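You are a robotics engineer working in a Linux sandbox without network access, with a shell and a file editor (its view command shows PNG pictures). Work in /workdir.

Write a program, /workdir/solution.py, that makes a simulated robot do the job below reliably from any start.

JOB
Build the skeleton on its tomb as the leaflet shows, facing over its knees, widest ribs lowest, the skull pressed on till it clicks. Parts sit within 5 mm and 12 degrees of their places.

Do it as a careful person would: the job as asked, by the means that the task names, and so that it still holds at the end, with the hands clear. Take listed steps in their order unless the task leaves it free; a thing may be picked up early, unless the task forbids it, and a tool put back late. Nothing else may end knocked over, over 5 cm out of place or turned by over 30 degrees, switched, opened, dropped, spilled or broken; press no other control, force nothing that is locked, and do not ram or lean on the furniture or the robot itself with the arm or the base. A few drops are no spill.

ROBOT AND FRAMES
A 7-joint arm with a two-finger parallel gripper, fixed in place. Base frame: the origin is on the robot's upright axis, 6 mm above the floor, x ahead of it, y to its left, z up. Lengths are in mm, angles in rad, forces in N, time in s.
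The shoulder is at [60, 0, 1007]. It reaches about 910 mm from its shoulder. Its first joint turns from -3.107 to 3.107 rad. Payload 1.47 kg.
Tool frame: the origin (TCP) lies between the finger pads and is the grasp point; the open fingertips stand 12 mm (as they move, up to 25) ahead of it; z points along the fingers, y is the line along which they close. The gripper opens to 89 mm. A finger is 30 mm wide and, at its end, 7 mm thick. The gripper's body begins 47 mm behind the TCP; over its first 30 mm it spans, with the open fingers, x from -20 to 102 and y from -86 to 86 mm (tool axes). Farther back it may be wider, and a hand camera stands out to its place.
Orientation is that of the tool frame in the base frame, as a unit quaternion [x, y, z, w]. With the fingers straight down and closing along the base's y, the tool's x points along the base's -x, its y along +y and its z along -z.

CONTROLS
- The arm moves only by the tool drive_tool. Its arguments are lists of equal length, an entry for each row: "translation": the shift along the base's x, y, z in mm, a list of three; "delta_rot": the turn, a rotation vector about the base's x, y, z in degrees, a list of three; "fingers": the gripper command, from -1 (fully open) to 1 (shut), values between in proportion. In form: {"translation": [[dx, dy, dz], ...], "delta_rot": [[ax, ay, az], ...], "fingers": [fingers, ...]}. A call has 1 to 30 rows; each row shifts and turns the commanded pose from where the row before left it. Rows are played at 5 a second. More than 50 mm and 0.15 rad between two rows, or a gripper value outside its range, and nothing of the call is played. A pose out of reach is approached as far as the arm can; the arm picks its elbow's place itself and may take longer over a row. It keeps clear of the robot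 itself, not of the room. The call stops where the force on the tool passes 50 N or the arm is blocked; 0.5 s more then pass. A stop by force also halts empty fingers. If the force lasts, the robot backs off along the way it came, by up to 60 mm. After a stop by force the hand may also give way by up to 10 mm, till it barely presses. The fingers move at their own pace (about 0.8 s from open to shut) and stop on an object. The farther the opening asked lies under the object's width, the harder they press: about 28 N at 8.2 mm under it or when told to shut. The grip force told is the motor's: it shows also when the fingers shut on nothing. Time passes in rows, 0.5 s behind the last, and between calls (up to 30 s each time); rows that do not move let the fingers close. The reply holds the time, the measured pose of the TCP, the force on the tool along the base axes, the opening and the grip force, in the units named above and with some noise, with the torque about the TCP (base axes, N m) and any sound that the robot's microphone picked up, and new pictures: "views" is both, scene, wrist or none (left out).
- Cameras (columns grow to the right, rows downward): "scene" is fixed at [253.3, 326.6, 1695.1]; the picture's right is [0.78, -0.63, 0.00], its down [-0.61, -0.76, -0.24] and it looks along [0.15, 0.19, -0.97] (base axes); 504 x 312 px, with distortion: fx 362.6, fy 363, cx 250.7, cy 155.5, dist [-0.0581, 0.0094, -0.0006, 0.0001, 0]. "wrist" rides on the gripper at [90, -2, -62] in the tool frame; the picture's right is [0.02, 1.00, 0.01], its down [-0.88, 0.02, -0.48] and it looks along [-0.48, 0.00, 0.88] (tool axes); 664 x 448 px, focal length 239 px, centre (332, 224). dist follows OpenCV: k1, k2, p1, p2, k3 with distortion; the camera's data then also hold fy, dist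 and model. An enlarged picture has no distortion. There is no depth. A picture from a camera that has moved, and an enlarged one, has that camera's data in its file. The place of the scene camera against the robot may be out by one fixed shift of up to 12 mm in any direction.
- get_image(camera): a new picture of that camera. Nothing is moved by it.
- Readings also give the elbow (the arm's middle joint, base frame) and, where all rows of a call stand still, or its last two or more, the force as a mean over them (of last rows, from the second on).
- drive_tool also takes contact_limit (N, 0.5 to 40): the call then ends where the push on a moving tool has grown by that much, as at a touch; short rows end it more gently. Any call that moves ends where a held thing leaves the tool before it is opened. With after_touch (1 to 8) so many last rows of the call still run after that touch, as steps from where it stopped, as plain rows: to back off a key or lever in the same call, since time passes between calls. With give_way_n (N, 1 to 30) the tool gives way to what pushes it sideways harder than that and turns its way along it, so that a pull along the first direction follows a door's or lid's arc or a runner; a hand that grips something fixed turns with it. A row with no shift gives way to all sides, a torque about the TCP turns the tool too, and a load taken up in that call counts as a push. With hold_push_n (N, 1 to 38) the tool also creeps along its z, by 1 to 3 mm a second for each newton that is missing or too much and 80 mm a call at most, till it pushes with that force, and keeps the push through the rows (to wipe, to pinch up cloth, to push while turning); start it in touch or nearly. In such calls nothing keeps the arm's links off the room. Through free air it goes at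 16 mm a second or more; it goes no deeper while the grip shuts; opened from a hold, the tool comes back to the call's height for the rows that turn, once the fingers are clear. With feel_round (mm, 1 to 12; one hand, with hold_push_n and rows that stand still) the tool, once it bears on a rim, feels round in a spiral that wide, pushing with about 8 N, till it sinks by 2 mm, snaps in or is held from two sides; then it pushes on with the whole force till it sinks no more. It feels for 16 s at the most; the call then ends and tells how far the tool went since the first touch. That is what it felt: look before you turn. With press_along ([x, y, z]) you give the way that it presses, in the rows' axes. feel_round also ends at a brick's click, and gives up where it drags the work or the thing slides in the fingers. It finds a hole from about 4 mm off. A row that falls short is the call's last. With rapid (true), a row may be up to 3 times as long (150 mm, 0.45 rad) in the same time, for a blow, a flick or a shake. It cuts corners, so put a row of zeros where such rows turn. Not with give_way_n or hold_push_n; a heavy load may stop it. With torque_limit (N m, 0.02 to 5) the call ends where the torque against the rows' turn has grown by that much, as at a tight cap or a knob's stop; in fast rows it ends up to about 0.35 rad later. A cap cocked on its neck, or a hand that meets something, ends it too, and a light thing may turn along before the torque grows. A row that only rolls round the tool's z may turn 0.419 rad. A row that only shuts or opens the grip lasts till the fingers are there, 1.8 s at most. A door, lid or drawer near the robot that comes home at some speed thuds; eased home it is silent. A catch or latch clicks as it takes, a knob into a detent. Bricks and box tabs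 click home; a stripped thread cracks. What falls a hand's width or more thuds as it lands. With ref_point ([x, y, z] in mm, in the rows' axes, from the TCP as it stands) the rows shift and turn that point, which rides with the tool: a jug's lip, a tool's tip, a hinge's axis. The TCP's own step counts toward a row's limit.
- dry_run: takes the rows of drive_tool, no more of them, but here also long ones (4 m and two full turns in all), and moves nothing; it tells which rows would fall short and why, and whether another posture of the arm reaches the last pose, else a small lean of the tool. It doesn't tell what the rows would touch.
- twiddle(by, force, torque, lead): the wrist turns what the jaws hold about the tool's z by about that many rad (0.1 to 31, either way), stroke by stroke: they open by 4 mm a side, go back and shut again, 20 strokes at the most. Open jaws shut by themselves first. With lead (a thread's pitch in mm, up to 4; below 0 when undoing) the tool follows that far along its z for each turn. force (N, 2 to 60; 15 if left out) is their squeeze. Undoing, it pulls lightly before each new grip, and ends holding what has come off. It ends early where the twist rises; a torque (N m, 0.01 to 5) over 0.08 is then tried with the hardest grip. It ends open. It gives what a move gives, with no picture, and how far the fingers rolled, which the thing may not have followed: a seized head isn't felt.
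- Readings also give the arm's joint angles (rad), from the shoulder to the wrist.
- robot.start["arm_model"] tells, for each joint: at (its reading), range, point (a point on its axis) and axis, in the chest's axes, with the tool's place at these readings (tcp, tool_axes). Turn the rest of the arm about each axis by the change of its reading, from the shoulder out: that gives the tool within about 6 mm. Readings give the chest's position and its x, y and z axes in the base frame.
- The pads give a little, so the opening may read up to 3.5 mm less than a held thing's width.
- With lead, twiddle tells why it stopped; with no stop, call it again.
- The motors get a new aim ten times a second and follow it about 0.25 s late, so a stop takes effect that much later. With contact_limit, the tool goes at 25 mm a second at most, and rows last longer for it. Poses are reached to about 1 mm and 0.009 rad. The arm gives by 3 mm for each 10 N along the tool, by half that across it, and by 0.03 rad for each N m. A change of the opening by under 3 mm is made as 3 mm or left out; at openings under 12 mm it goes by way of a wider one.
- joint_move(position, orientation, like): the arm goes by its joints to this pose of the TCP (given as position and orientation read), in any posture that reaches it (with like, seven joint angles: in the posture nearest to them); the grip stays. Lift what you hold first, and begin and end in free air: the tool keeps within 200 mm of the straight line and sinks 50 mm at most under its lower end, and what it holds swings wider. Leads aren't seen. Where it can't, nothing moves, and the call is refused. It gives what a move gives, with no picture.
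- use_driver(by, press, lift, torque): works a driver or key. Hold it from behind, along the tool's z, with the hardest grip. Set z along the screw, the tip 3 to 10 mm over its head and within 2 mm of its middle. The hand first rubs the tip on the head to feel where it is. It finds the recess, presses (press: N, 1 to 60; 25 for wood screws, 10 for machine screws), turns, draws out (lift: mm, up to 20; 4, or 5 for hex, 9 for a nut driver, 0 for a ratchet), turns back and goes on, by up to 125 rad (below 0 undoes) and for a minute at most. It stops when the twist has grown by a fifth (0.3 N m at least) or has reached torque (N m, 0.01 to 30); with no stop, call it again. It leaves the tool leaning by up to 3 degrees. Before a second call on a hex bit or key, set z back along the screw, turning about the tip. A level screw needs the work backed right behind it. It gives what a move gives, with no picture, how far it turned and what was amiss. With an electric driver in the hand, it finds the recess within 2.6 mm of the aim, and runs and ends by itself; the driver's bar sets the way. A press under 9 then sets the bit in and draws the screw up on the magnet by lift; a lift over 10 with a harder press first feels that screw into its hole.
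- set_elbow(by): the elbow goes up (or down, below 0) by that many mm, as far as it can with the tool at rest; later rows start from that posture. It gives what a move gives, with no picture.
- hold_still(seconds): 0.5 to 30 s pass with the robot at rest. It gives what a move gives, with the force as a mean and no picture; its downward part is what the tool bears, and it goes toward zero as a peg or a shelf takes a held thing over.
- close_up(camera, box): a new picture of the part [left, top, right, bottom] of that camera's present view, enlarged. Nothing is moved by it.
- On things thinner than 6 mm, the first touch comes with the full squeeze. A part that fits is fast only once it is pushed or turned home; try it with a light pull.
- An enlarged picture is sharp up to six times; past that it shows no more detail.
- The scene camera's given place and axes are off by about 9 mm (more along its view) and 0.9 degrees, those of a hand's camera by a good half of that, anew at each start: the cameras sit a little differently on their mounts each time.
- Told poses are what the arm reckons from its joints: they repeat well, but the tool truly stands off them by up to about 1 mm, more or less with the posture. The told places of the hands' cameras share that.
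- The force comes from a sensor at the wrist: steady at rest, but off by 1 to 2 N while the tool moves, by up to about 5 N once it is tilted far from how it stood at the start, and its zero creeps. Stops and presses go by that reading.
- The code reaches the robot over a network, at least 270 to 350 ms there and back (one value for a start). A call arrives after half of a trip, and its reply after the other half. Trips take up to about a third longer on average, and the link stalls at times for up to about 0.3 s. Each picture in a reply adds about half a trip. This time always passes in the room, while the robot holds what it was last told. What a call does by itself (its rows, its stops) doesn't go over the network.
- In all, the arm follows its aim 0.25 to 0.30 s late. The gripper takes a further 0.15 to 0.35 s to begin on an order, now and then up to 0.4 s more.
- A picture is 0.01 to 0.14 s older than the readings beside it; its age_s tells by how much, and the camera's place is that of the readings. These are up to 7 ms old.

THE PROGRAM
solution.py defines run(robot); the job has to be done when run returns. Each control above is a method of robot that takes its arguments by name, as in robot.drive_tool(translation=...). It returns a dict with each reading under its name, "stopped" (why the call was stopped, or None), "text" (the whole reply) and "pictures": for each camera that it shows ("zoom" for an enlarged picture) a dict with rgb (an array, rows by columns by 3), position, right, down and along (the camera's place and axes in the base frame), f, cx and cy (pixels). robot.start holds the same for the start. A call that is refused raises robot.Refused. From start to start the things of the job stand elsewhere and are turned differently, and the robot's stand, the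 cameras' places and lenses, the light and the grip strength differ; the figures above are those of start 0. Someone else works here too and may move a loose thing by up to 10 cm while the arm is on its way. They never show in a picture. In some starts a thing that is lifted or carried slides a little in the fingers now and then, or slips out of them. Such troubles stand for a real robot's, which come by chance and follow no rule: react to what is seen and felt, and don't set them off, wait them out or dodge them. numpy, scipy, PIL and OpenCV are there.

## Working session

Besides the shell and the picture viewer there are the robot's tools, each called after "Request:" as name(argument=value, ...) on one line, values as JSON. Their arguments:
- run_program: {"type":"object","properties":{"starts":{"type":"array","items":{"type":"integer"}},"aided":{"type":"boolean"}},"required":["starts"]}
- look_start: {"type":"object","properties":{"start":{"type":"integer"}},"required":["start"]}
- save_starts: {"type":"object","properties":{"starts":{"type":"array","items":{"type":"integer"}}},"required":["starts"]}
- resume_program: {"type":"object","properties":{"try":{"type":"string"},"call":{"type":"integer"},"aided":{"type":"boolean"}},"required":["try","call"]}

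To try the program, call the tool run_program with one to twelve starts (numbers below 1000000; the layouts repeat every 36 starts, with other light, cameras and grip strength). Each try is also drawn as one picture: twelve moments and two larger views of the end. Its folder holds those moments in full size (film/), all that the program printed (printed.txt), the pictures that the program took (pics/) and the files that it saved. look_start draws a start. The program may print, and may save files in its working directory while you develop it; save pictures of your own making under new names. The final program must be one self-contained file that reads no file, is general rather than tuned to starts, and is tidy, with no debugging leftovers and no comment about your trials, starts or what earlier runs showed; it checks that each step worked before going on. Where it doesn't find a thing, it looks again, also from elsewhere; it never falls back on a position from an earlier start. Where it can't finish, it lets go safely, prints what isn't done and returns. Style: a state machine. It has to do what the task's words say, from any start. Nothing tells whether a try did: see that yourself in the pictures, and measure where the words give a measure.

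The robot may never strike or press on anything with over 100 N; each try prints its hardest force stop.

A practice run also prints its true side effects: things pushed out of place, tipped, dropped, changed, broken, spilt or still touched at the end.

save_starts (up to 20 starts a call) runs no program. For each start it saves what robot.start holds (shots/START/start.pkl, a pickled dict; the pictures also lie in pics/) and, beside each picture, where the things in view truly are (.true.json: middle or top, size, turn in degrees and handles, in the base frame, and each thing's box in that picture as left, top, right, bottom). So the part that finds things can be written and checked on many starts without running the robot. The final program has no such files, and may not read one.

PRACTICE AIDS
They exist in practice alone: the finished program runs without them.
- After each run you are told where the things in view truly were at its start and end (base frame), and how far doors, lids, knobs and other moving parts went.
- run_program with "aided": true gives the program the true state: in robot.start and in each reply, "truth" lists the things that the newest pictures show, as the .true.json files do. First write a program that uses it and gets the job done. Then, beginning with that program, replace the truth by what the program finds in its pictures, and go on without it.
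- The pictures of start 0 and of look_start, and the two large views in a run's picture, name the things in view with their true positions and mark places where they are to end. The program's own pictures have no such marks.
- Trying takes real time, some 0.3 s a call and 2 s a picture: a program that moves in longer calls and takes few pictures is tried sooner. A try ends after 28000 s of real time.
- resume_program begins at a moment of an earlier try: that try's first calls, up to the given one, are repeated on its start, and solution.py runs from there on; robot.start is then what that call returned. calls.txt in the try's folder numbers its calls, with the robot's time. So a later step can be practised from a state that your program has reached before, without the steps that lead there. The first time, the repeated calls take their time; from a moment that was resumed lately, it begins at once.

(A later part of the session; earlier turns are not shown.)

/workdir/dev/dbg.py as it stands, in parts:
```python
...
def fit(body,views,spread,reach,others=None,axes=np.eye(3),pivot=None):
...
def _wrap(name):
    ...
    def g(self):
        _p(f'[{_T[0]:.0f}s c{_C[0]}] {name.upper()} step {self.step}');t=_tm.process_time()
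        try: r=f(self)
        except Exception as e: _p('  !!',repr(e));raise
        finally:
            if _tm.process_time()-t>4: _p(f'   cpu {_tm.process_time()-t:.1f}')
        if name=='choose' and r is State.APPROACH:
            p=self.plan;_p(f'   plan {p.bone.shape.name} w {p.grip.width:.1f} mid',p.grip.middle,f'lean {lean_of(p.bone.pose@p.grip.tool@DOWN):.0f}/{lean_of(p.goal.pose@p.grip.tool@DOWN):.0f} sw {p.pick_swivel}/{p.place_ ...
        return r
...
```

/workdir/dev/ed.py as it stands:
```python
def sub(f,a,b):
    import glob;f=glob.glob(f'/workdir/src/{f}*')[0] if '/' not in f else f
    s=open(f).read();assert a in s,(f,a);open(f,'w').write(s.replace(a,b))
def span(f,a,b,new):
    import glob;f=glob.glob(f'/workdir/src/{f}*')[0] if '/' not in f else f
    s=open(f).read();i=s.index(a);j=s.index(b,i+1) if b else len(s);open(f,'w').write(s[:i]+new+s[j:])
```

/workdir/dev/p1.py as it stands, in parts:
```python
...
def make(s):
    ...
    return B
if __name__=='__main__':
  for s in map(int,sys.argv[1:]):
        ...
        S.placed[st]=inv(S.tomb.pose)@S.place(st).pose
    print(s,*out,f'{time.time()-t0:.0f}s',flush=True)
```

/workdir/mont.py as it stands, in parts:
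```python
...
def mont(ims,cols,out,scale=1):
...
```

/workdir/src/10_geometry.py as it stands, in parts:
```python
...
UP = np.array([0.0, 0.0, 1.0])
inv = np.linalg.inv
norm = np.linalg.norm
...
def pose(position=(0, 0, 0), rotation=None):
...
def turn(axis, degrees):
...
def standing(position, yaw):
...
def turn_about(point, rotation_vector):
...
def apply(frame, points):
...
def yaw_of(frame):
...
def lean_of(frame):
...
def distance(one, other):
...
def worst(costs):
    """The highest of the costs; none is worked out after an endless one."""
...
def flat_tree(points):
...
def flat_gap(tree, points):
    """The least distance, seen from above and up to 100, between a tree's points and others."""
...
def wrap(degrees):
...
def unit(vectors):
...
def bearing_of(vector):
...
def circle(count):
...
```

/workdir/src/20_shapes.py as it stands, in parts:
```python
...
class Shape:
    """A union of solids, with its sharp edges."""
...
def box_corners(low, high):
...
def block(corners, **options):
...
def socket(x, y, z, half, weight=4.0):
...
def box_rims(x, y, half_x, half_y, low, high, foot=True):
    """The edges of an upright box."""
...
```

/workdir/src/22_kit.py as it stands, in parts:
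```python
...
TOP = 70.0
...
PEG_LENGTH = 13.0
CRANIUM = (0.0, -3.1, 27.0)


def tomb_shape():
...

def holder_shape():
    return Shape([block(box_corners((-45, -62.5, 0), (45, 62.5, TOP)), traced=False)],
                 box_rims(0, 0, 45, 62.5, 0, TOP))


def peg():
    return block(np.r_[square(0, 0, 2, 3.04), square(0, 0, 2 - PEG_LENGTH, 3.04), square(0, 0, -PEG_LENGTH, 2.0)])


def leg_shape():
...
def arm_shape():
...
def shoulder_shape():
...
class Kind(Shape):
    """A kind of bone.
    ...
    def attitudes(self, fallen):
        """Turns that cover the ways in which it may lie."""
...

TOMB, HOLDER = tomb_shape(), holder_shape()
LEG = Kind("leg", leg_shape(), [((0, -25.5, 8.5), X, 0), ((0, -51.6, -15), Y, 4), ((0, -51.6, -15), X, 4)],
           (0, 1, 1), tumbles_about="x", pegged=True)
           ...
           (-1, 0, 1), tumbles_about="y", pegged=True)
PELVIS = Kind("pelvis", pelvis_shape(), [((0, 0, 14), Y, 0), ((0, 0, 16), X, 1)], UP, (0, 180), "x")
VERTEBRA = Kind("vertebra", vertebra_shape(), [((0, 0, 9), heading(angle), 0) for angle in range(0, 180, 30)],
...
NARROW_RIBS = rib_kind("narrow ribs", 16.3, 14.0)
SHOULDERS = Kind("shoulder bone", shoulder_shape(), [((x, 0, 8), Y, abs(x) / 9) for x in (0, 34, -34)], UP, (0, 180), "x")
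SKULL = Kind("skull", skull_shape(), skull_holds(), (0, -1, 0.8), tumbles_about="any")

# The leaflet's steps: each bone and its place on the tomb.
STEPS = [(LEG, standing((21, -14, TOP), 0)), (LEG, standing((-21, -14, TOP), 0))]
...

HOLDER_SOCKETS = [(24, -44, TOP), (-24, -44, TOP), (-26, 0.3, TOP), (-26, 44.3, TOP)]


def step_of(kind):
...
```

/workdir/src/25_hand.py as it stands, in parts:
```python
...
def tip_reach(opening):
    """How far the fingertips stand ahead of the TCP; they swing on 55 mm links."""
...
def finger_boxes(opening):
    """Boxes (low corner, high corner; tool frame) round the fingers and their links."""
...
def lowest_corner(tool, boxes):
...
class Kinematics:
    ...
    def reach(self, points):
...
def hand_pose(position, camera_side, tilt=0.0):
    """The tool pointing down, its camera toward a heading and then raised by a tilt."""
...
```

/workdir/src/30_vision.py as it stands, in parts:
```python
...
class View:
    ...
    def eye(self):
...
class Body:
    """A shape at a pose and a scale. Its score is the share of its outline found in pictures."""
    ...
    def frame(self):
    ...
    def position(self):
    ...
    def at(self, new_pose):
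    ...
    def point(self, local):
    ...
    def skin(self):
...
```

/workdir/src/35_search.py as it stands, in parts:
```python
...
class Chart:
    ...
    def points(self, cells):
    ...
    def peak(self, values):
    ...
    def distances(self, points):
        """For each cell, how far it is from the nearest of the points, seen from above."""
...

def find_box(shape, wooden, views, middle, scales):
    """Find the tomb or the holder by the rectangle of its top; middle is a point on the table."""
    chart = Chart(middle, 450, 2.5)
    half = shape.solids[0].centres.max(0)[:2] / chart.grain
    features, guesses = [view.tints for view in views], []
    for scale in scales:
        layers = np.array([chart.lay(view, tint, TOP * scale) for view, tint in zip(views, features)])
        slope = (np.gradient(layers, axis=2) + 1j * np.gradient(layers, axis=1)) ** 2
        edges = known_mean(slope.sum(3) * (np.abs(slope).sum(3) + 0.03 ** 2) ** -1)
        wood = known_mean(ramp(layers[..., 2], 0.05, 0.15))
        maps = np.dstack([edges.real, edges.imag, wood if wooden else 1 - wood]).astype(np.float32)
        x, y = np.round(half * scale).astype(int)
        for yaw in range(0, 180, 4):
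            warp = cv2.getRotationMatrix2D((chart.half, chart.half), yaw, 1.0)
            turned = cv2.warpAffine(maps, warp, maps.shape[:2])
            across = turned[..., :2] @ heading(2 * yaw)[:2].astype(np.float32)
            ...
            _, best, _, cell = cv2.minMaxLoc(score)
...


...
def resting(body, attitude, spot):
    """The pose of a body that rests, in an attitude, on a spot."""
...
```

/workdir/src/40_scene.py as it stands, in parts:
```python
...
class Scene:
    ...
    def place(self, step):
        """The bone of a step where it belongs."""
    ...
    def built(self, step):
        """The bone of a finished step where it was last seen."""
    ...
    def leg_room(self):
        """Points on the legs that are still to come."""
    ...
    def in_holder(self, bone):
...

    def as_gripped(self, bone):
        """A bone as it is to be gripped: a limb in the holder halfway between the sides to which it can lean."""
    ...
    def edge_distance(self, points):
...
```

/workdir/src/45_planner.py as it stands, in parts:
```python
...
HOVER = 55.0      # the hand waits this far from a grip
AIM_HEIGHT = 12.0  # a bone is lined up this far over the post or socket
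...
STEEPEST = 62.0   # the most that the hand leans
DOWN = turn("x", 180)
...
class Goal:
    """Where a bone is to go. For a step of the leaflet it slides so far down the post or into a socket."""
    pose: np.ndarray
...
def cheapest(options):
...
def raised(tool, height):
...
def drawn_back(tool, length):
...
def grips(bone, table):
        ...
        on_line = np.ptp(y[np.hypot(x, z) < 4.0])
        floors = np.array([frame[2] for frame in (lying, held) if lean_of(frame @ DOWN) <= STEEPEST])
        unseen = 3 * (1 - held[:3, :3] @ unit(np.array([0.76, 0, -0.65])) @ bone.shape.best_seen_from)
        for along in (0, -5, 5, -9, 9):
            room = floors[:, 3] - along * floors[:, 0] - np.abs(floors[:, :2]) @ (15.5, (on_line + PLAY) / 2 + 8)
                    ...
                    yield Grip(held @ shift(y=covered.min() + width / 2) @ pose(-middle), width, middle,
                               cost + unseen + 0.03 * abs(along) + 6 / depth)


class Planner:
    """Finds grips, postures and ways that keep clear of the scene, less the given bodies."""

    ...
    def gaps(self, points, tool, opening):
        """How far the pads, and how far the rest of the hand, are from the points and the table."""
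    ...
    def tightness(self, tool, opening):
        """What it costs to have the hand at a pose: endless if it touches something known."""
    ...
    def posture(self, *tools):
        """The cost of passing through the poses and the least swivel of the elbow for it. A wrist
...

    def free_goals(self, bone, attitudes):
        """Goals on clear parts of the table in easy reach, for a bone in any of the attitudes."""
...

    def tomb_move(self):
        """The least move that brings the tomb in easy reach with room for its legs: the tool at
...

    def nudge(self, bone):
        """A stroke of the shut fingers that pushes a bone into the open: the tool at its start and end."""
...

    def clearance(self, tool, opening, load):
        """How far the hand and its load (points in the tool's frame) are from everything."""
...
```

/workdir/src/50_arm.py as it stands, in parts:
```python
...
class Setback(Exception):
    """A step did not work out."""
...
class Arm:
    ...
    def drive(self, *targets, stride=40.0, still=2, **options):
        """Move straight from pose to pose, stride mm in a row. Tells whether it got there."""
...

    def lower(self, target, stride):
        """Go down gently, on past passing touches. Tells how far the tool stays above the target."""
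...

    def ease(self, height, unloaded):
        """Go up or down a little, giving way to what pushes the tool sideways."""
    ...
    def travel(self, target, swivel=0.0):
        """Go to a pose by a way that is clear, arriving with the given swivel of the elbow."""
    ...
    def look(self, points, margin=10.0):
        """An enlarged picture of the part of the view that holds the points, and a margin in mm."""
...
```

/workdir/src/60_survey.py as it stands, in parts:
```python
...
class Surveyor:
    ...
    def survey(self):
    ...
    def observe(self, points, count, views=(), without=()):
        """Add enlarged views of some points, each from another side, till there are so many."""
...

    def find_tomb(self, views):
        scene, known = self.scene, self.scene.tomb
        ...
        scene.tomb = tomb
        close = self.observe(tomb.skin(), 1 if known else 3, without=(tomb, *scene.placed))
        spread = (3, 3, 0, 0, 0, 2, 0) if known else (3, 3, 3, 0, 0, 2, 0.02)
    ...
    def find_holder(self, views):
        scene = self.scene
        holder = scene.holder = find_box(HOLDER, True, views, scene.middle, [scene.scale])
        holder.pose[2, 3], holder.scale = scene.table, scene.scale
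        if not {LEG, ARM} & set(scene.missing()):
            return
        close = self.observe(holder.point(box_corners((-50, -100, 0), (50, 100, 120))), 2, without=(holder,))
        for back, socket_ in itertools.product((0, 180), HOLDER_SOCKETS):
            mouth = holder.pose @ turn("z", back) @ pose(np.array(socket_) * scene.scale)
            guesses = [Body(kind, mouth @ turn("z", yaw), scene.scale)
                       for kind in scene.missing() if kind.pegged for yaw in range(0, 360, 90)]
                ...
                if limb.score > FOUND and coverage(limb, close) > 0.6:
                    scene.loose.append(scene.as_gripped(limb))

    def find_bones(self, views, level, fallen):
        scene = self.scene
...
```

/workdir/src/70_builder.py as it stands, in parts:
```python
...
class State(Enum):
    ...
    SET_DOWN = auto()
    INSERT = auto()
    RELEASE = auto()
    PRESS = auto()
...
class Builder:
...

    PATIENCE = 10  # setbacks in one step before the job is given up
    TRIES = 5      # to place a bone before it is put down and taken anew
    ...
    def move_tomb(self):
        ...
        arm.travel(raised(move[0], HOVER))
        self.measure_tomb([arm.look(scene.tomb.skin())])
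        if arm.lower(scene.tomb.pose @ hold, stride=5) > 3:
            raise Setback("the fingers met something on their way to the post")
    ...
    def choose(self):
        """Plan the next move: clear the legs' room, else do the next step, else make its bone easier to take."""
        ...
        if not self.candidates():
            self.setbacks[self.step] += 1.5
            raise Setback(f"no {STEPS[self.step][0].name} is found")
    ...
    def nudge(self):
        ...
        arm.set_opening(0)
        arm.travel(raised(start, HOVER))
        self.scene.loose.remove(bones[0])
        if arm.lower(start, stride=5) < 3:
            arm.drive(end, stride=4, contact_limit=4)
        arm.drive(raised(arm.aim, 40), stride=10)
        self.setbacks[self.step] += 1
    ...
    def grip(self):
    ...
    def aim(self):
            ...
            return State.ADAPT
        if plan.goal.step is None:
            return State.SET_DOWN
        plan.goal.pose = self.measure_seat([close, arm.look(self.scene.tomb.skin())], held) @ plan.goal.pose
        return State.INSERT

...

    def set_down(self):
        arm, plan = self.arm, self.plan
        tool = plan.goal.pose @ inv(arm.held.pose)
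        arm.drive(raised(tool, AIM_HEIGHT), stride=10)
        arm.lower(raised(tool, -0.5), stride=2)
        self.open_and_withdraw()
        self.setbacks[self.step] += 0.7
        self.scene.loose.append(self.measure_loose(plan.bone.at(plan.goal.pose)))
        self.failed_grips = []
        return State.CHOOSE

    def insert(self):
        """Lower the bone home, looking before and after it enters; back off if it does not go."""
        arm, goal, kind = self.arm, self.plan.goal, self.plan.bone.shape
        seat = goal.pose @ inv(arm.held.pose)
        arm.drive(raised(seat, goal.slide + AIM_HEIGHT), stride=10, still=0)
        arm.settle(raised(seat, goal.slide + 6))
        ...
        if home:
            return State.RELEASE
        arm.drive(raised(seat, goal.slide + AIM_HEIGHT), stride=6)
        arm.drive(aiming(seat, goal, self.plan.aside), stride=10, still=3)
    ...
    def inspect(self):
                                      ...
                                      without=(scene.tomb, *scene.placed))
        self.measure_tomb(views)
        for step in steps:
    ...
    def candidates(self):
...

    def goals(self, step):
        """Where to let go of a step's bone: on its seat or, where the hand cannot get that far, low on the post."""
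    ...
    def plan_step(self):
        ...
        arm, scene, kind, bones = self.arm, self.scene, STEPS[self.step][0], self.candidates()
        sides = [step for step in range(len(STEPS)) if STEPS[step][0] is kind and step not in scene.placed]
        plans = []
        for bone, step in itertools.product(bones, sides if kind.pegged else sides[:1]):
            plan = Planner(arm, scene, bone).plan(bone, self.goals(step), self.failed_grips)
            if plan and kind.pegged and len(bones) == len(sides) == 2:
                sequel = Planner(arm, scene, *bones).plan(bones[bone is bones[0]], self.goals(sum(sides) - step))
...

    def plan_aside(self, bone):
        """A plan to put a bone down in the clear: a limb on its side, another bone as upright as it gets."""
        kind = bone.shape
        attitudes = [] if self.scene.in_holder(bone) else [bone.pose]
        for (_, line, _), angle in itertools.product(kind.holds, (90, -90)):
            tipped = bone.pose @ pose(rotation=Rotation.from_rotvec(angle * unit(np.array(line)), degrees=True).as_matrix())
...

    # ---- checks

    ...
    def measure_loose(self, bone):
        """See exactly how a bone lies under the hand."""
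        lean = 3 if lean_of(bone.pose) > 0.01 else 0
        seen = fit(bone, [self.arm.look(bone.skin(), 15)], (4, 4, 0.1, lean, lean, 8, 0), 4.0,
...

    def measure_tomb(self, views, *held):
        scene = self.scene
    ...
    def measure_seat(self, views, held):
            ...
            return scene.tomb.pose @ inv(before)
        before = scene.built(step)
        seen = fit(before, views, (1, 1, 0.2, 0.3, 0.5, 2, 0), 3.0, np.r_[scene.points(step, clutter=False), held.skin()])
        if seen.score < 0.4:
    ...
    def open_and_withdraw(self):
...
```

View /workdir/tmp/m.png

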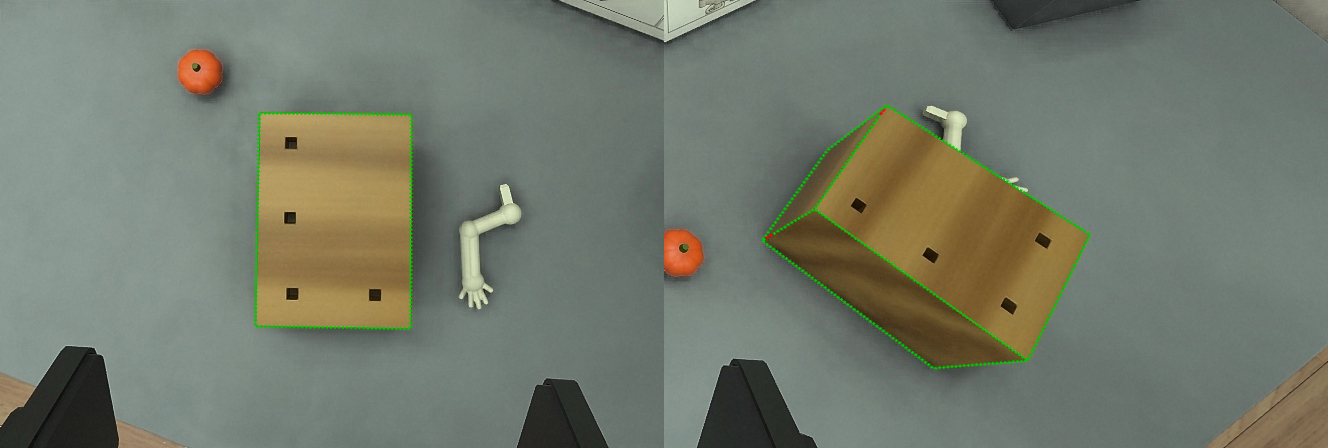

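```bash
cd /workdir/dev && cp -r ../src ../tmp/src_026 && cat > e.py <<'EOF'
from ed import *
# kit
span('22','def holder_shape','def peg()','''def holder_shape(sockets=()):
    return Shape([block(box_corners((-45, -62.5, 0), (45, 62.5, TOP)), traced=False)],
                 box_rims(0, 0, 45, 62.5, 0, TOP) + [socket(*mouth, 3.4) for mouth in sockets])


''')
sub('22','''
HOLDER_SOCKETS = [(24, -44, TOP), (-24, -44, TOP), (-26, 0.3, TOP), (-26, 44.3, TOP)]
''','')
sub('22','''CRANIUM = (0.0, -3.1, 27.0)
''','''CRANIUM = (0.0, -3.1, 27.0)
HOLDER_SOCKETS = np.array([(24, -43.7, TOP), (-24, -43.7, TOP), (-26, 0.4, TOP), (-26, 44.5, TOP)])
''')
sub('22','TOMB, HOLDER = tomb_shape(), holder_shape()','TOMB, HOLDER, HOLDER_BLOCK = tomb_shape(), holder_shape(HOLDER_SOCKETS), holder_shape()')
span('22','LEG = Kind(','PELVIS = Kind','''THIGH, SHIN = (0, -25.5, 8.5), (0, -51.6, -15)
LEG = Kind("leg", leg_shape(), [(THIGH, X, 0), (THIGH, UP, 4), (SHIN, Y, 4), (SHIN, X, 4)],
           (0, 1, 1), tumbles_about="x", pegged=True)
ARM = Kind("arm", arm_shape(), [((34.5, 0, 35), Y, 0), ((33.5, 0, 30), (5, 0, -1), 6), ((15, 0, 10), (-1, 0, 6), 6)],
           (-1, 0, 1), tumbles_about="y", pegged=True)
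''')
span('22','SHOULDERS = Kind(','SKULL = Kind','''SHOULDERS = Kind("shoulder bone", shoulder_shape(),
                 [((x, 0, 8), Y, abs(x) / 9) for x in (0, 34, -34)] + [((0, 0, 6.5), UP, 4)], UP, (0, 180), "x")
''')
# scene
sub('40','''    def as_gripped(self''','''    def holder_mouths(self, holder_pose):
        """The poses of the holder's sockets in which no limb is known."""
        mouths = [holder_pose @ pose(mouth) for mouth in HOLDER_SOCKETS * self.scale]
        return [mouth for mouth in mouths if all(distance(mouth, bone.pose) > 15 for bone in self.loose)]

    def as_gripped(self''') if 0 else None
# survey
span('60','    def find_tomb(self','        close = self.observe(tomb','''    def find_again(self, views, known, shape):
        """The pose of the tomb or the holder, taken to be the same way round as it was."""
        box = find_box(shape, views, self.scene.middle, [self.scene.scale])
        about = known and abs(wrap(yaw_of(box.pose) - yaw_of(known.pose))) > 90
        return standing((*box.position[:2], self.scene.table), yaw_of(box.pose) + (180 if about else 0))

    def find_tomb(self, views):
        scene, known = self.scene, self.scene.tomb
        if known:
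            tomb = scene.tomb = known.at(self.find_again(views, known, TOMB))
        else:
            tomb = scene.tomb = find_box(TOMB, views, scene.middle, np.arange(0.88, 1.13, 0.04))
''')
span('60','        holder = scene.holder = find_box','        if not {LEG, ARM}','''        holder = scene.holder = Body(HOLDER, self.find_again(views, scene.holder, HOLDER_BLOCK), scene.scale)
''')
span('60','        for back, socket_ in','            guesses = [Body(kind, mouth','''        for either_way, offset in itertools.product((holder.pose, holder.pose @ turn("z", 180)), HOLDER_SOCKETS):
            mouth = either_way @ pose(offset * scene.scale)
''')
sub('60','''                    scene.loose.append(scene.as_gripped(limb))
''','''                    scene.loose.append(scene.as_gripped(limb))
                    holder.pose = either_way
''')
sub('35','def find_box(shape, wooden, views, middle, scales):','def find_box(shape, views, middle, scales):')
sub('35','wood if wooden else 1 - wood','1 - wood if shape is TOMB else wood')
# planner
sub('45','''    """Where a bone is to go. For a step of the leaflet it slides so far down the post or into a socket."""''',
 '''    """Where a bone is to go, for a step of the leaflet or for the meantime. It slides so far down the post
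    or into a socket."""''')
sub('45','for along in (0, -5, 5, -9, 9):','for along in (0, -5, 5, -9, 9, -12, 12):')
sub('45','cost + unseen + 0.03 * abs(along) + 6 / depth)','cost + unseen + 4 / (15.5 - abs(along)) + 6 / depth)')
span('45','    def free_goals(self','    def tomb_move','''    def free_goals(self, bone, attitudes, heights=(0,)):
        """Goals on clear parts of the table in easy reach, for a bone in any of the attitudes."""
        scene, chart = self.scene, self.scene.chart
        free = np.minimum(chart.distances(np.r_[self.everything.data, scene.leg_room()]), scene.inland + 10)
        merit = np.minimum(free, 100) - 0.15 * np.abs(self.model.reach(chart.grid) - 500)
        merit -= 0.03 * norm(chart.grid - bone.middle, axis=2)
        goals = []
        for rank in range(2):
            spot = chart.peak(merit)
            merit[norm(chart.grid - spot, axis=2) < 60] = -np.inf
            for attitude, yaw, height in itertools.product(attitudes, range(-135, 181, 45), heights):
                goals.append(Goal(resting(bone, turn("z", yaw) @ attitude, spot + height * UP),
                                  cost=lean_of(attitude) / 10 + rank + abs(yaw) / 300 + height / 4))
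        return goals

    def holder_goals(self, bone):
        """Goals for a limb in those sockets of the holder where it has room."""
        holder = self.scene.holder
        places = [holder.pose @ standing(mouth * bone.scale, yaw) for mouth in HOLDER_SOCKETS for yaw in range(0, 360, 90)]
        above_peg = bone.shape.skin()[(bone.shape.skin()[:, 2] > 3) | (norm(bone.shape.skin(), axis=1) > 20)] * bone.scale
        return [Goal(place, slide=PEG_LENGTH * bone.scale) for place in places
                if bone.shape.pegged and self.everything.query(apply(raised(place, 3), above_peg))[0].min() > 4]

    def plan_aside(self, bone, final_goals, failed):
        """A plan to put a bone on the table or a limb into the holder, if possible so that it can go on from there."""
        holder_goals = self.holder_goals(bone)
        goals, plans = holder_goals + self.free_goals(bone, better_attitudes(bone), (0,) if bone.shape.pegged else (0, 11)), []
        while len(plans) < 12 and (plan := self.plan(bone, goals, failed)):
            if self.plan(bone.at(plan.goal.pose), final_goals + ([] if plan.goal.slide else holder_goals)):
                return plan
            plans.append(plan)
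            goals.remove(plan.goal)
        return cheapest(plan for plan in plans if not plan.goal.slide)

''')
sub('45','''class Planner:
''','''def better_attitudes(bone):
    """The attitudes to put a bone down in: a limb on its side, another bone as it lies or more upright."""
    if bone.shape.pegged:
        flat = "xy".index(bone.shape.tumbles_about)
        tipped = [bone.pose @ turn("yx"[flat], angle) for angle in (0, 90, -90)]
        return [attitude for attitude in tipped if abs(attitude[2, flat]) > 0.95] or [bone.pose]
    axis = unit(np.cross(bone.pose[:3, 2], UP)) if lean_of(bone.pose) < 160 else bone.pose[:3, 0]
    return [turn_about(bone.position, angle * axis) @ bone.pose
            for angle in np.unique(np.minimum((0, 56, 90, 120), round(lean_of(bone.pose))))]


class Planner:
''')
# arm
span('50','    def lower(self','    def ease(self','''    def creep(self, target, stride, limit=7):
        """Go gently toward a pose, on past passing touches. Tells how far the tool stays short of it."""
        way = unit((target - self.tool)[:3, 3])
        for _ in range(5):
            before = self.tool
            if self.drive(target, stride=stride, contact_limit=limit) or way @ (self.tool - before)[:3, 3] < 0.7:
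                break
        return way @ (target - self.tool)[:3, 3]

''')
sub('70','arm.lower(','arm.creep(')
sub('70','arm.drive(end, stride=4, contact_limit=4)','arm.creep(end, stride=4, limit=4)')
span('70','    def plan_aside(self','    # ---- checks','''    def plan_aside(self, bone):
        goals = [goal for step in self.open_steps(bone.shape) for goal in self.goals(step)]
        return Planner(self.arm, self.scene, bone).plan_aside(bone, goals, self.failed_grips)

''')
sub('70','''    def goals(self, step):''','''    def open_steps(self, kind):
        """The steps for which a kind of bone can be used next."""
        steps = [step for step in range(len(STEPS)) if STEPS[step][0] is kind and step not in self.scene.placed]
        return steps if kind.pegged else steps[:1]

    def goals(self, step):''')
sub('70','''        sides = [step for step in range(len(STEPS)) if STEPS[step][0] is kind and step not in scene.placed]
        plans = []
        for bone, step in itertools.product(bones, sides if kind.pegged else sides[:1]):''','''        sides, plans = self.open_steps(kind), []
        for bone, step in itertools.product(bones, sides):''')
sub('70','if plan and kind.pegged and len(bones)','if plan and len(bones)')
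sub('70','''        if plan.goal.step is None:
            return State.SET_DOWN
        plan.goal.pose = self.measure_seat([close, arm.look(self.scene.tomb.skin())], held) @ plan.goal.pose
''','''        if not plan.goal.slide:
            return State.SET_DOWN
        plan.goal.pose = self.measure_seat(close, held) @ plan.goal.pose
''')
span('70','    def measure_tomb(self','        before = scene.built(step)\n','''    def measure_box(self, box, views, *held):
        """See where the tomb or the holder is now. Gives how it has moved."""
        others = np.vstack([self.scene.points(box, clutter=False)] + [bone.skin() for bone in held])
        before, seen = box.pose, fit(box, views, (3, 3, 0, 0, 0, 2, 0), 3.0, others)
        if seen.score < 0.4:
            raise Setback(f"the {'tomb' if box.shape is TOMB else 'holder'} is no longer where it was")
        box.pose = seen.pose
        return seen.pose @ inv(before)

    def measure_seat(self, close, held):
        """See where the tomb, the holder or the shoulder bone is that is to take the held bone. Gives how it has moved."""
        scene, step = self.scene, step_of(SHOULDERS)
        box = scene.holder if self.plan.goal.step is None else scene.tomb
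        views = [close, self.arm.look(box.skin())]
        if held.shape is not ARM or box is scene.holder:
            return self.measure_box(box, views, held)
''')
sub('70','self.measure_tomb([arm.look(scene.tomb.skin())])','self.measure_box(scene.tomb, [arm.look(scene.tomb.skin())])')
sub('70','self.measure_tomb(views)','self.measure_box(scene.tomb, views)')
span('70','    def set_down(self','    def insert(self','''    def set_down(self):
        tool = self.plan.goal.pose @ inv(self.arm.held.pose)
        self.arm.drive(raised(tool, AIM_HEIGHT), stride=10)
        self.arm.creep(raised(tool, -0.5), stride=2)
        return State.LEAVE

    def leave(self):
        """Let go of a bone that is to be taken anew."""
        plan = self.plan
        self.open_and_withdraw()
        self.setbacks[self.step] += 0.7
        self.scene.loose.append(self.measure_loose(plan.bone.at(plan.goal.pose)))
        self.failed_grips = []
        return State.CHOOSE

''')
sub('70','''            return State.RELEASE
''','''            return State.LEAVE if goal.step is None else State.RELEASE
''')
sub('70','''    INSERT = auto()
''','''    LEAVE = auto()
    INSERT = auto()
''')
sub('70','lean = 3 if lean_of(bone.pose) > 0.01 else 0','lean = 3 if lean_of(bone.pose) > 0.01 or bone.shape.pegged else 0')
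sub('70','PATIENCE = 10','PATIENCE = 15')
sub('70','self.setbacks[self.step] += 1.5','self.setbacks[self.step] += 3')
EOF
python3 e.py && cat > p2.py <<'EOF'
# offline: recovery plans for fallen bones
from p1 import *
import collections
def case(s,step,att,rng):
    B=make(s)
    if not B: return None
    S=B.scene;B.surveyor.survey=lambda:0;B.skull_home=True
    if B.survey() is State.MOVE_TOMB:
        a,b=Planner(B.arm,S,S.tomb).tomb_move();S.tomb.pose=b@inv(a)@S.tomb.pose
    for st in range(step):
        S.loose.remove(B.candidates()[0]);S.placed[st]=inv(S.tomb.pose)@S.place(st).pose
    bone=B.candidates()[0];tree=flat_tree(S.points(bone));a,b=bone.position,S.place(step).position
    while True:
        p=a+(b-a)*rng.random()+rng.normal(0,35,3);p[2]=S.table
        bone.pose=resting(bone,turn('z',rng.random()*360)@att,p)
        if flat_gap(tree,bone.skin())>3 and S.edge_distance([p])[0]>5: break
    out=[f'g{flat_gap(tree,bone.skin()):.0f}'];t0=time.time()
    while len(out)<8:
        try:
            r=B.choose()
            if r is State.NUDGE: u,v=Planner(B.arm,S,bone).nudge(bone);bone.pose=pose((v-u)[:3,3]*.8)@bone.pose;out.append('N');continue
            p=B.plan;l=f'{lean_of(p.bone.pose@p.grip.tool@DOWN):.0f}/{lean_of(p.goal.pose@p.grip.tool@DOWN):.0f}'
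            if p.goal.step is not None: out.append('ok'+l);break
            p.bone.pose=p.goal.pose;out.append(('H' if p.goal.slide else 'A')+l)
            if not p.bone.shape.pegged:
                q=p.bone;L=lean_of(q.pose);m=q.middle;m[2]=S.table;out[-1]+=f'>{L:.0f}'+('^' if q.skin()[:,2].min()>S.table+3 else '')
                if L>.1: q.pose=resting(q,turn_about(m,unit(np.cross(q.pose[:3,2],UP))*(L-90*round(L/90)))@q.pose,m)
        except Setback as e: out.append('NOWAY');break
    return ' '.join(out)+(f' {time.time()-t0:.0f}s' if time.time()-t0>10 else '')
C=dict(leg=(1,lambda r:turn('y',r.choice([90,-90]))),arm=(11,lambda r:turn('x',r.choice([90,-90]))),pelS=(2,lambda r:turn('x',90)),pelU=(2,lambda r:turn('x',180)),
 ver=(4,lambda r:turn('x',90)@turn('z',r.random()*90)),rib=(6,lambda r:np.eye(4)),shoS=(8,lambda r:turn('x',90)),sku=(9,lambda r:turn('x',75)@turn('z',r.random()*360)))
if __name__=='__main__':
  for n in sys.argv[2:]:
    rng=np.random.default_rng(1)
    R=[(s,case(s,C[n][0],C[n][1](rng),rng)) for s in range(0,24,int(sys.argv[1]))];R=[(s,r) for s,r in R if r]
    print(n,sum('ok' in r for s,r in R),'/',len(R),' | '.join(f'{s}: {r}' for s,r in R),flush=True)
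EOF
export OMP_NUM_THREADS=1; (timeout 560 python3 p2.py 2 leg pelS ver rib > ../tmp/a.txt 2>&1 &  timeout 560 python3 p2.py 2 arm sku shoS pelU > ../tmp/b.txt 2>&1; wait); cat ../tmp/a.txt ../tmp/b.txt
```

```text
leg 0 / 12 0: g26 A0/0 A0/0 A0/0 A0/0 A0/0 A0/0 A0/0 68s | 2: g22 A0/0 A0/0 A0/0 A0/0 A0/0 A0/0 A0/0 16s | 4: g13 A10/10 A0/0 A0/0 A0/0 A0/0 A0/0 A0/0 56s | 6: g5 A5/5 A0/0 A0/0 A0/0 A0/0 A0/0 A0/0 44s | 8: g14 A25/25 A0/0 A0/0 A0/0 A0/0 A0/0 A0/0 16s | 10: g3 A0/0 A0/0 A0/0 A0/0 A0/0 A0/0 A0/0 14s | 12: g19 A0/0 A0/0 A0/0 A0/0 A0/0 A0/0 A0/0 62s | 14: g22 A0/0 A0/0 A0/0 A0/0 A0/0 A0/0 A0/0 19s | 16: g13 A5/5 A0/0 A0/0 A0/0 A0/0 A0/0 A0/0 40s | 18: g8 A5/5>0 A10/10 A0/0 A0/0 A0/0 A0/0 A0/0 41s | 20: g6 N A5/5 A0/0 A0/0 A0/0 A0/0 A0/0 16s | 22: g4 A5/5 A5/5 A5/5 A5/5 A5/5 A5/5 A5/5 20s
pelS 12 / 12 0: g26 A5/51>34 ok35/35 | 2: g11 A0/56>34 ok30/30 | 4: g3 ok60/30 | 6: g26 A10/10>90 ok60/30 | 8: g25 A10/46>34 ok40/40 | 10: g42 ok50/40 | 12: g8 A10/46>34 ok40/40 | 14: g25 A25/31>34 ok35/35 | 16: g29 A5/61>34^ ok45/45 | 18: g5 N N N A15/41>34 ok50/50 14s | 20: g30 A20/36>34 ok40/40 | 22: g6 N ok60/30
ver 11 / 12 0: g10 A14/57>34 ok30/30 | 2: g10 A7/61>34 ok35/35 | 4: g5 NOWAY | 6: g30 A12/57>34 ok35/35 | 8: g65 A5/51>34 ok30/30 | 10: g88 A16/57>34 ok40/40 | 12: g24 N A6/56>34 ok25/25 | 14: g20 A7/61>34 ok40/40 | 16: g26 A13/57>34 ok35/35 | 18: g43 A9/51>34 ok35/35 | 20: g64 A8/56>34 ok25/25 | 22: g48 A9/56>34 ok35/35
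rib 12 / 12 0: g19 ok0/0 | 2: g33 ok0/0 | 4: g46 ok5/5 | 6: g10 ok10/10 | 8: g12 ok15/15 | 10: g22 ok0/0 | 12: g28 ok0/0 | 14: g100 ok5/5 | 16: g18 ok5/5 | 18: g39 ok5/5 | 20: g11 ok0/0 | 22: g70 ok5/5
arm 6 / 12 0: g7 NOWAY | 2: g71 ok30/61 | 4: g18 N A0/0 H40/51 ok10/10 | 6: g4 NOWAY | 8: g7 A5/5 H40/51 ok5/5 | 10: g7 NOWAY | 12: g7 N N ok40/51 | 14: g5 A10/10 ok40/51 | 16: g15 NOWAY | 18: g4 NOWAY | 20: g5 NOWAY | 22: g19 A5/5 H30/61 ok0/0
sku 12 / 12 0: g34 ok55/20 | 2: g51 A21/55>0 ok0/0 | 4: g37 ok41/35 | 6: g93 ok16/60 | 8: g88 ok19/58 | 10: g69 ok23/55 | 12: g59 ok17/60 | 14: g34 ok55/20 | 16: g53 ok23/60 | 18: g14 A20/20>75 A14/57>34 ok10/10 12s | 20: g35 ok40/35 | 22: g34 A8/54>19 ok0/0 13s
```

```bash
cd /workdir/dev && cat top.py | head -30; cat > e.py <<'EOF'
from ed import *
sub('45','''        floors = np.array([frame[2] for frame in (lying, held) if lean_of(frame @ DOWN) <= STEEPEST])
''','''        floors = np.array([lying[2], held[2] if lean_of(held @ DOWN) <= STEEPEST and point[2] > 0 else lying[2]])
''')
sub('22','(0, -51.6, -15)','(0, -52.3, -26)')
sub('./p2.py','(L-90*round(L/90))','(L-90*round(L/90))*1.')
EOF
python3 e.py; cat > x1.py <<'EOF'
from p2 import *
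rng=np.random.default_rng(1)
for s in (2,4,6,8): print(s,case(s,1,turn('y',90),rng))
EOF
python3 x1.py
```

```text
from p1 import *
def top(B,extra=()):
    S=B.scene;im=np.full((700,700,3),255,np.uint8)
    f=lambda p:(int(p[0]-S.tomb.position[0]+350),int(350-p[1]+S.tomb.position[1]))
    for p in S.points(): cv2.circle(im,f(p),1,(0,0,0))
    for p in S.leg_room(): cv2.circle(im,f(p),1,(0,160,0))
    for p in extra: cv2.circle(im,f(p),4,(0,0,255))
    for r in(400,500,600,720): cv2.circle(im,f((60,0)),r,(200,200,0))
    return im
if __name__=='__main__':
  for s in range(24):
    B=make(s);print(s,[int(B.arm.model.reach(b.point(b.shape.holds[0][0]))) for b in B.scene.loose])
  mont([top(make(s)) for s in (1,2,18,20)],4,'../tmp/m.png',.6)
2 g16 H40/50 ok5/5
4 g4 A0/0 H60/30 ok0/0 20s
6 g6 A10/10 A0/0 A0/0 A0/0 A0/0 A0/0 A0/0 82s
8 g9 A0/0 H60/30 ok0/0
```

```bash
cd /workdir/dev && python3 - <<'EOF'
from ed import *
sub('./p2.py',"    return ' '.join(out)+","    if 'ok' not in out[-1]:\n        im=top(B);cv2.putText(im,f'{s} {out[-1]}',(10,40),0,1.2,(0,0,255),2);BAD.append(im)\n        for p in bone.skin(): cv2.circle(im,(int(p[0]-S.tomb.position[0]+350),int(350-p[1]+S.tomb.position[1])),1,(0,0,255))\n    return ' '.join(out)+")
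sub('./p2.py',"import collections","from top import top\nBAD=[]")
sub('./p2.py',"while len(out)<8","while len(out)<6")
open('p2.py','a').write("    if BAD: mont(BAD[:8],4,f'../tmp/{n}.png',.5);BAD.clear()\n")
EOF
export OMP_NUM_THREADS=1; (timeout 560 python3 p2.py 1 leg > ../tmp/a.txt 2>&1 &  timeout 560 python3 p2.py 2 arm shoS pelU > ../tmp/b.txt 2>&1; wait); cat ../tmp/a.txt ../tmp/b.txt
```

```text
leg 16 / 24 0: g26 A0/0 A0/0 A0/0 A0/0 A0/0 64s | 1: g51 A0/0 H40/50 ok0/0 33s | 2: g16 A0/0 H45/45 ok5/5 | 3: g4 NOWAY | 4: g4 NOWAY 11s | 5: g10 A0/0 H55/35 ok0/0 | 6: g4 A0/0 A0/0 A0/0 A0/0 A0/0 50s | 7: g4 N NOWAY | 8: g30 A0/0 H60/30 ok0/0 | 9: g8 A0/0 H60/30 ok0/0 | 10: g25 A5/5 H35/55 ok0/0 | 11: g8 A0/0 H35/55 ok0/0 | 12: g23 H60/30 ok0/0 15s | 13: g25 A0/0>0 A0/0 H60/30 ok0/0 | 14: g5 A25/25 H30/60 ok0/0 | 15: g10 NOWAY | 16: g8 H40/50 ok0/0 | 17: g35 A50/50>0 A5/5 H40/50 ok0/0 | 18: g9 A5/5>0 H40/50 ok0/0 | 19: g4 A5/5 H55/35 ok0/0 | 20: g8 A15/15 H60/30 ok0/0 | 21: g23 A0/0 H50/40 ok0/0 | 22: g6 NOWAY | 23: g4 NOWAY
arm 6 / 12 0: g7 NOWAY | 2: g71 ok30/61 | 4: g18 N A0/0 H40/51 ok10/10 | 6: g4 NOWAY | 8: g7 A5/5 H40/51 ok5/5 | 10: g7 NOWAY | 12: g7 N N ok40/51 | 14: g5 A10/10 ok40/51 | 16: g15 NOWAY | 18: g4 NOWAY | 20: g5 NOWAY | 22: g19 A5/5 H30/61 ok0/0
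```

View /workdir/tmp/arm.png

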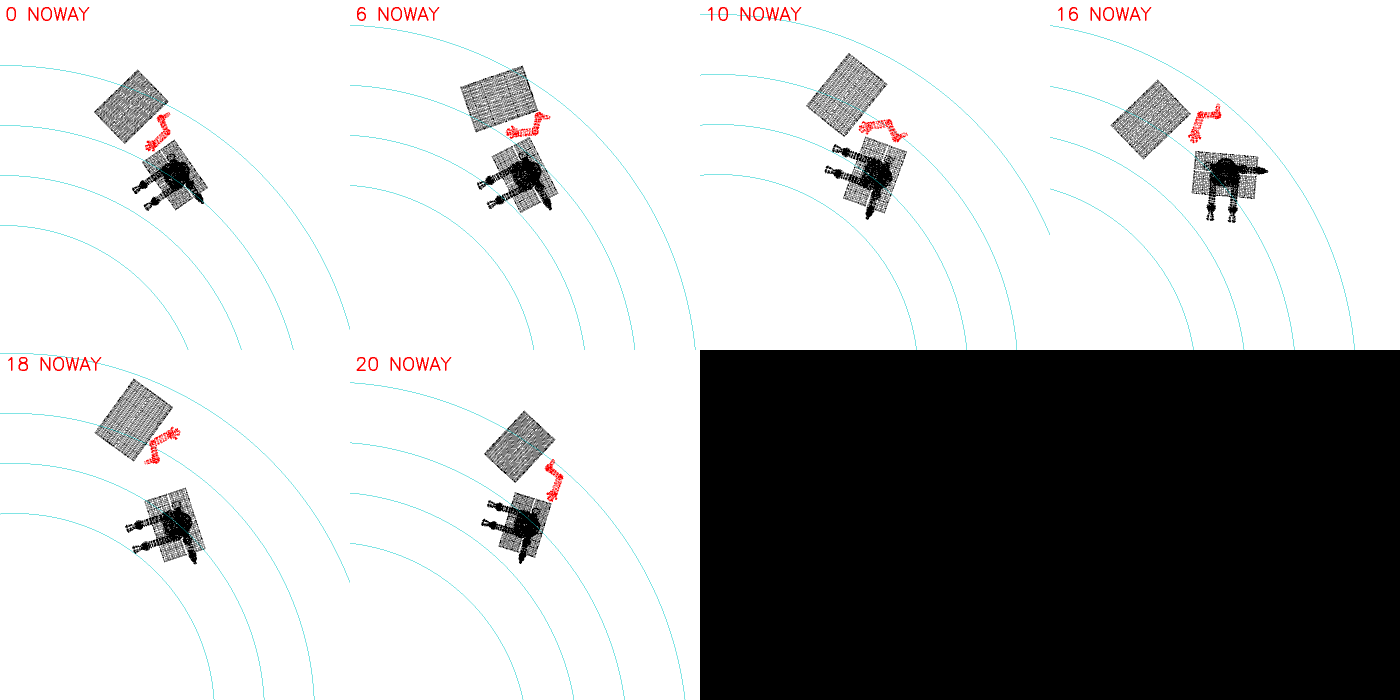

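View /workdir/tmp/leg.png

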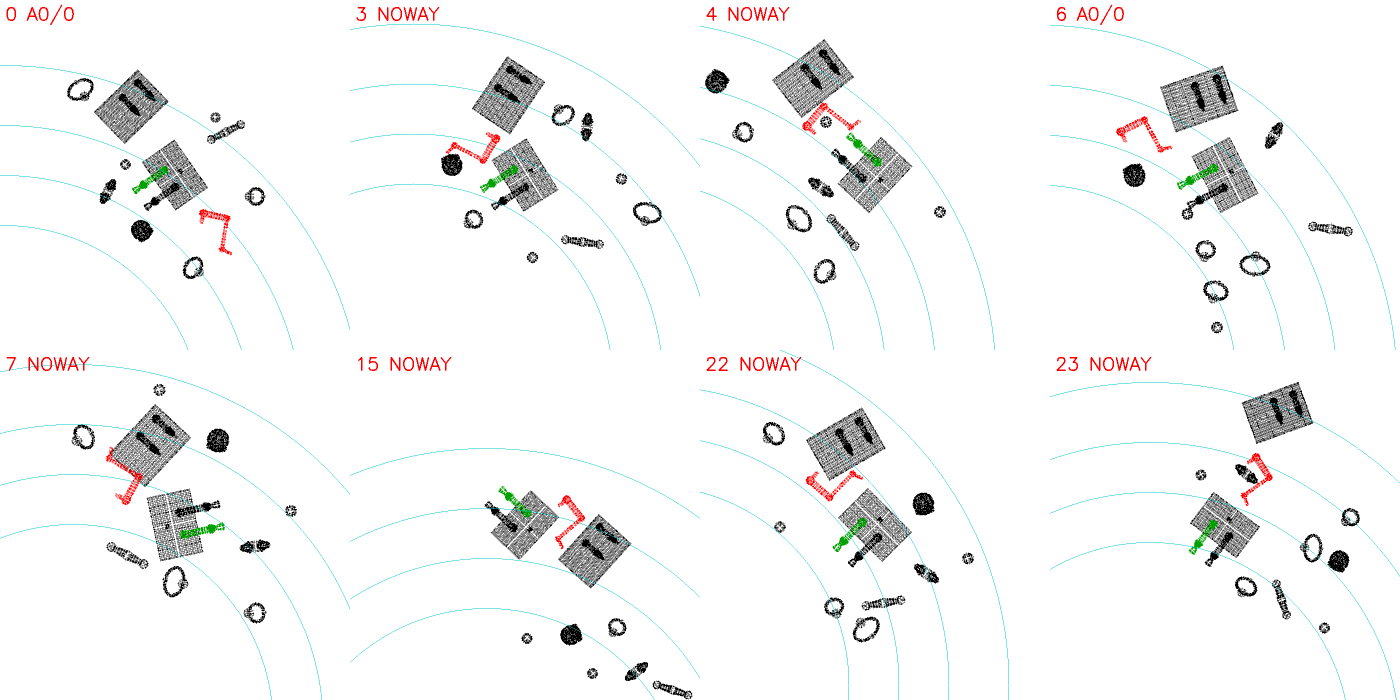

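```bash
cd /workdir/dev && cat > e.py <<'EOF'
from ed import *
span('45','    def nudge(self','    def clearance(self','''    def strokes(self, bone):
        """Lines along which a fingertip would push a bone into the open, the best first: where each begins and its way.
        The bone may brush past fixed things and shove other bones."""
        scene, skin, middle = self.scene, bone.skin()[::2], bone.middle
        fixed = flat_tree(scene.points(*(other for other in scene.loose if not scene.in_holder(other))))
        things, lines = flat_tree(self.everything.data), []
        for way in map(heading, range(0, 360, 15)):
            blocked = np.mean(fixed.query((skin + 25 * way)[:, :2])[0] < 2) * (skin[:, 2].min() < scene.table + 30)
            if blocked > 0.12 or scene.edge_distance([middle + 60 * way])[0] < 45:
                continue
            cost = (300 * blocked + 0.2 * abs(self.model.reach(middle + 50 * way) - 500)
                    - np.minimum(things.query((skin + 50 * way)[:, :2])[0], 80).mean())
            for offset in range(-40, 41, 8):
                point = middle + offset * np.cross(UP, way)
                beside = np.abs(np.cross(skin - point, way)[:, 2])
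                if beside.min() < 8:
                    behind = ((point - skin) @ way)[beside < 18].max()
                    lines.append((cost + 0.4 * abs(offset), point - behind * way, way))
        return [line[1:] for line in sorted(lines, key=lambda line: line[0])]

    def nudge(self, bone):
        """A stroke of the shut fingers that pushes a bone into the open: the tool at its start and end."""
        skin, lines = bone.skin(), self.strokes(bone)
        for length, (point, way) in itertools.product((60, 30), lines):
            for roll, tilt, twist in itertools.product((0, 20, -20, 40, -40), (0, 25, -25), (90, -90, 0, 180)):
                tip = hand_pose(point - 20 * way, bearing_of(way) + twist, tilt) @ turn("x", roll)
                tool = drawn_back(tip, tip_reach(0))
                tool = raised(tool, skin[:, 2].min() + 2.5 - lowest_corner(tool, finger_boxes(0)))
                tools = [pose(share * (length + 10) * way) @ tool for share in (0, 1, 0.5, 0.25, 0.75)]
                tools += [drawn_back(tool, share * HOVER) for share in (0.5, 1)]
                if (worst(self.tightness(passed, 0) for passed in tools) < 1 and self.posture(*tools)[0] < np.inf
                        and all(min(self.gaps(skin, passed, 0)) > 1 for passed in [tool] + tools[-2:])):
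                    return tools[:2]
        raise Setback(f"there is no way to take the {bone.shape.name}")

''')
sub('70','arm.travel(raised(start, HOVER))\n        self.scene','arm.travel(drawn_back(start, HOVER))\n        self.scene')
sub('70','arm.drive(raised(arm.aim, 40), stride=10)','arm.drive(drawn_back(arm.aim, 40), stride=10)')
EOF
python3 e.py; cat > x1.py <<'EOF'
from p2 import *
import cProfile,signal
rng=np.random.default_rng(1)
def h(*a): raise KeyboardInterrupt
signal.signal(signal.SIGALRM,h);signal.alarm(100)
pr=cProfile.Profile()
try: pr.runcall(lambda:print(case(0,8,turn('x',90),rng)))
except KeyboardInterrupt: pass
import pstats;pstats.Stats(pr).sort_stats('cumtime').print_stats(14)
EOF
export OMP_NUM_THREADS=1; (timeout 500 python3 p2.py 1 arm > ../tmp/a.txt 2>&1 &  python3 x1.py | cut -c1-150 > ../tmp/b.txt 2>&1; wait); cat ../tmp/a.txt ../tmp/b.txt
```

```text
arm 19 / 24 0: g7 NOWAY 39s | 1: g45 A0/0 H40/51 ok0/0 | 2: g27 A0/0 H35/56 ok5/5 | 3: g13 A5/5 ok30/61 | 4: g15 N N H35/56 ok10/10 | 5: g15 ok30/61 | 6: g11 NOWAY 22s | 7: g4 N A0/0 ok40/51 | 8: g13 N N N N N 14s | 9: g13 N A35/35 ok40/51 | 10: g7 N NOWAY 14s | 11: g3 N A0/0 H40/51 ok0/0 33s | 12: g6 N ok40/51 | 13: g8 ok40/51 | 14: g14 N N A5/5 ok40/51 | 15: g14 N NOWAY 33s | 16: g4 N A10/10 H30/61 ok0/0 14s | 17: g4 A60/60 H30/61 ok10/10 | 18: g24 N A35/35 ok40/51 | 19: g22 ok35/56 | 20: g7 N A20/20 H40/51 ok0/0 27s | 21: g16 A0/0 ok40/51 | 22: g13 N N H55/37 ok0/0 50s | 23: g7 A30/30 ok40/51
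         77096459 function calls (76561288 primitive calls) in 100.000 seconds

   Ordered by: cumulative time
   List reduced from 343 to 14 due to restriction <14>

   ncalls  tottime  percall  cumtime  percall filename:lineno(function)
        1    0.000    0.000  100.000  100.000 /workdir/dev/x1.py:7(<lambda>)
        1    0.000    0.000  100.000  100.000 /workdir/dev/p2.py:5(case)
        1    0.000    0.000   97.049   97.049 /workdir/src/70_builder.py:88(choose)
       10    0.514    0.051   97.024    9.702 /workdir/src/45_planner.py:176(plan)
535737/582    0.105    0.000   96.952    0.167 {built-in method builtins.min}
        3    0.000    0.000   96.952   32.317 /workdir/src/45_planner.py:51(cheapest)
        1    0.000    0.000   96.951   96.951 /workdir/src/70_builder.py:98(<genexpr>)
        1    0.000    0.000   96.951   96.951 /workdir/src/70_builder.py:321(plan_aside)
        1    0.002    0.002   96.947   96.947 /workdir/src/45_planner.py:222(plan_aside)
    13384    0.519    0.000   85.894    0.006 /workdir/src/45_planner.py:160(placing)
     4424    0.112    0.000   50.949    0.012 /workdir/src/45_planner.py:134(posture)
    50304    0.635    0.000   48.020    0.001 /workdir/src/25_hand.py:92(solve)
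    25343    3.959    0.000   46.525    0.002 /workdir/src/25_hand.py:79(follow)
    50403    0.307    0.000   41.907    0.001 /workdir/src/45_planner.py:114(gaps)
```

```bash
cd /workdir/dev && cat > e.py <<'EOF'
from ed import *
sub('45','''            if self.plan(bone.at(plan.goal.pose), final_goals + ([] if plan.goal.slide else holder_goals)):
''','''            righted = lean_of(plan.goal.pose) < lean_of(bone.pose) - 20 and not bone.shape.pegged
            if righted or self.plan(bone.at(plan.goal.pose), final_goals + ([] if plan.goal.slide else holder_goals)):
''')
sub('70','''        self.scene.loose.append(self.measure_loose(plan.bone.at(plan.goal.pose)))
        self.failed_grips = []
''','''        self.failed_grips = []
        if lean_of(plan.goal.pose) > 5 and not plan.bone.shape.pegged:
            return State.SURVEY
        self.scene.loose.append(self.measure_loose(plan.bone.at(plan.goal.pose)))
''')
EOF
python3 e.py; export OMP_NUM_THREADS=1; (timeout 570 python3 p2.py 1 leg > ../tmp/a.txt 2>&1 &  timeout 570 python3 p2.py 4 shoS pelU ver > ../tmp/b.txt 2>&1; wait); cat ../tmp/a.txt ../tmp/b.txt
```

```text
leg 20 / 24 0: g26 A0/0 A0/0 A0/0 A0/0 A0/0 73s | 1: g51 A0/0 H40/50 ok0/0 39s | 2: g16 A0/0 H45/45 ok5/5 | 3: g4 N A0/0 H50/40 ok0/0 | 4: g4 N A5/5 H60/30 ok0/0 37s | 5: g10 A0/0 H55/35 ok0/0 | 6: g4 A0/0 A0/0 A0/0 A0/0 A0/0 54s | 7: g4 N A5/5 A0/0 A0/0 A0/0 68s | 8: g30 A0/0 H60/30 ok0/0 | 9: g8 A0/0 H60/30 ok0/0 | 10: g25 A5/5 H35/55 ok0/0 | 11: g8 A0/0 H35/55 ok0/0 | 12: g23 H60/30 ok0/0 16s | 13: g25 A0/0>0 A0/0 H60/30 ok0/0 | 14: g5 A25/25 H30/60 ok0/0 | 15: g10 N N N N N | 16: g8 H40/50 ok0/0 | 17: g35 A50/50>0 A5/5 H40/50 ok0/0 | 18: g9 A5/5>0 H40/50 ok0/0 | 19: g4 A5/5 H55/35 ok0/0 | 20: g8 A15/15 H60/30 ok0/0 | 21: g23 A0/0 H50/40 ok0/0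 | 22: g6 N A5/5 H55/35 ok0/0 18s | 23: g4 N A0/0 H60/30 ok0/0
```

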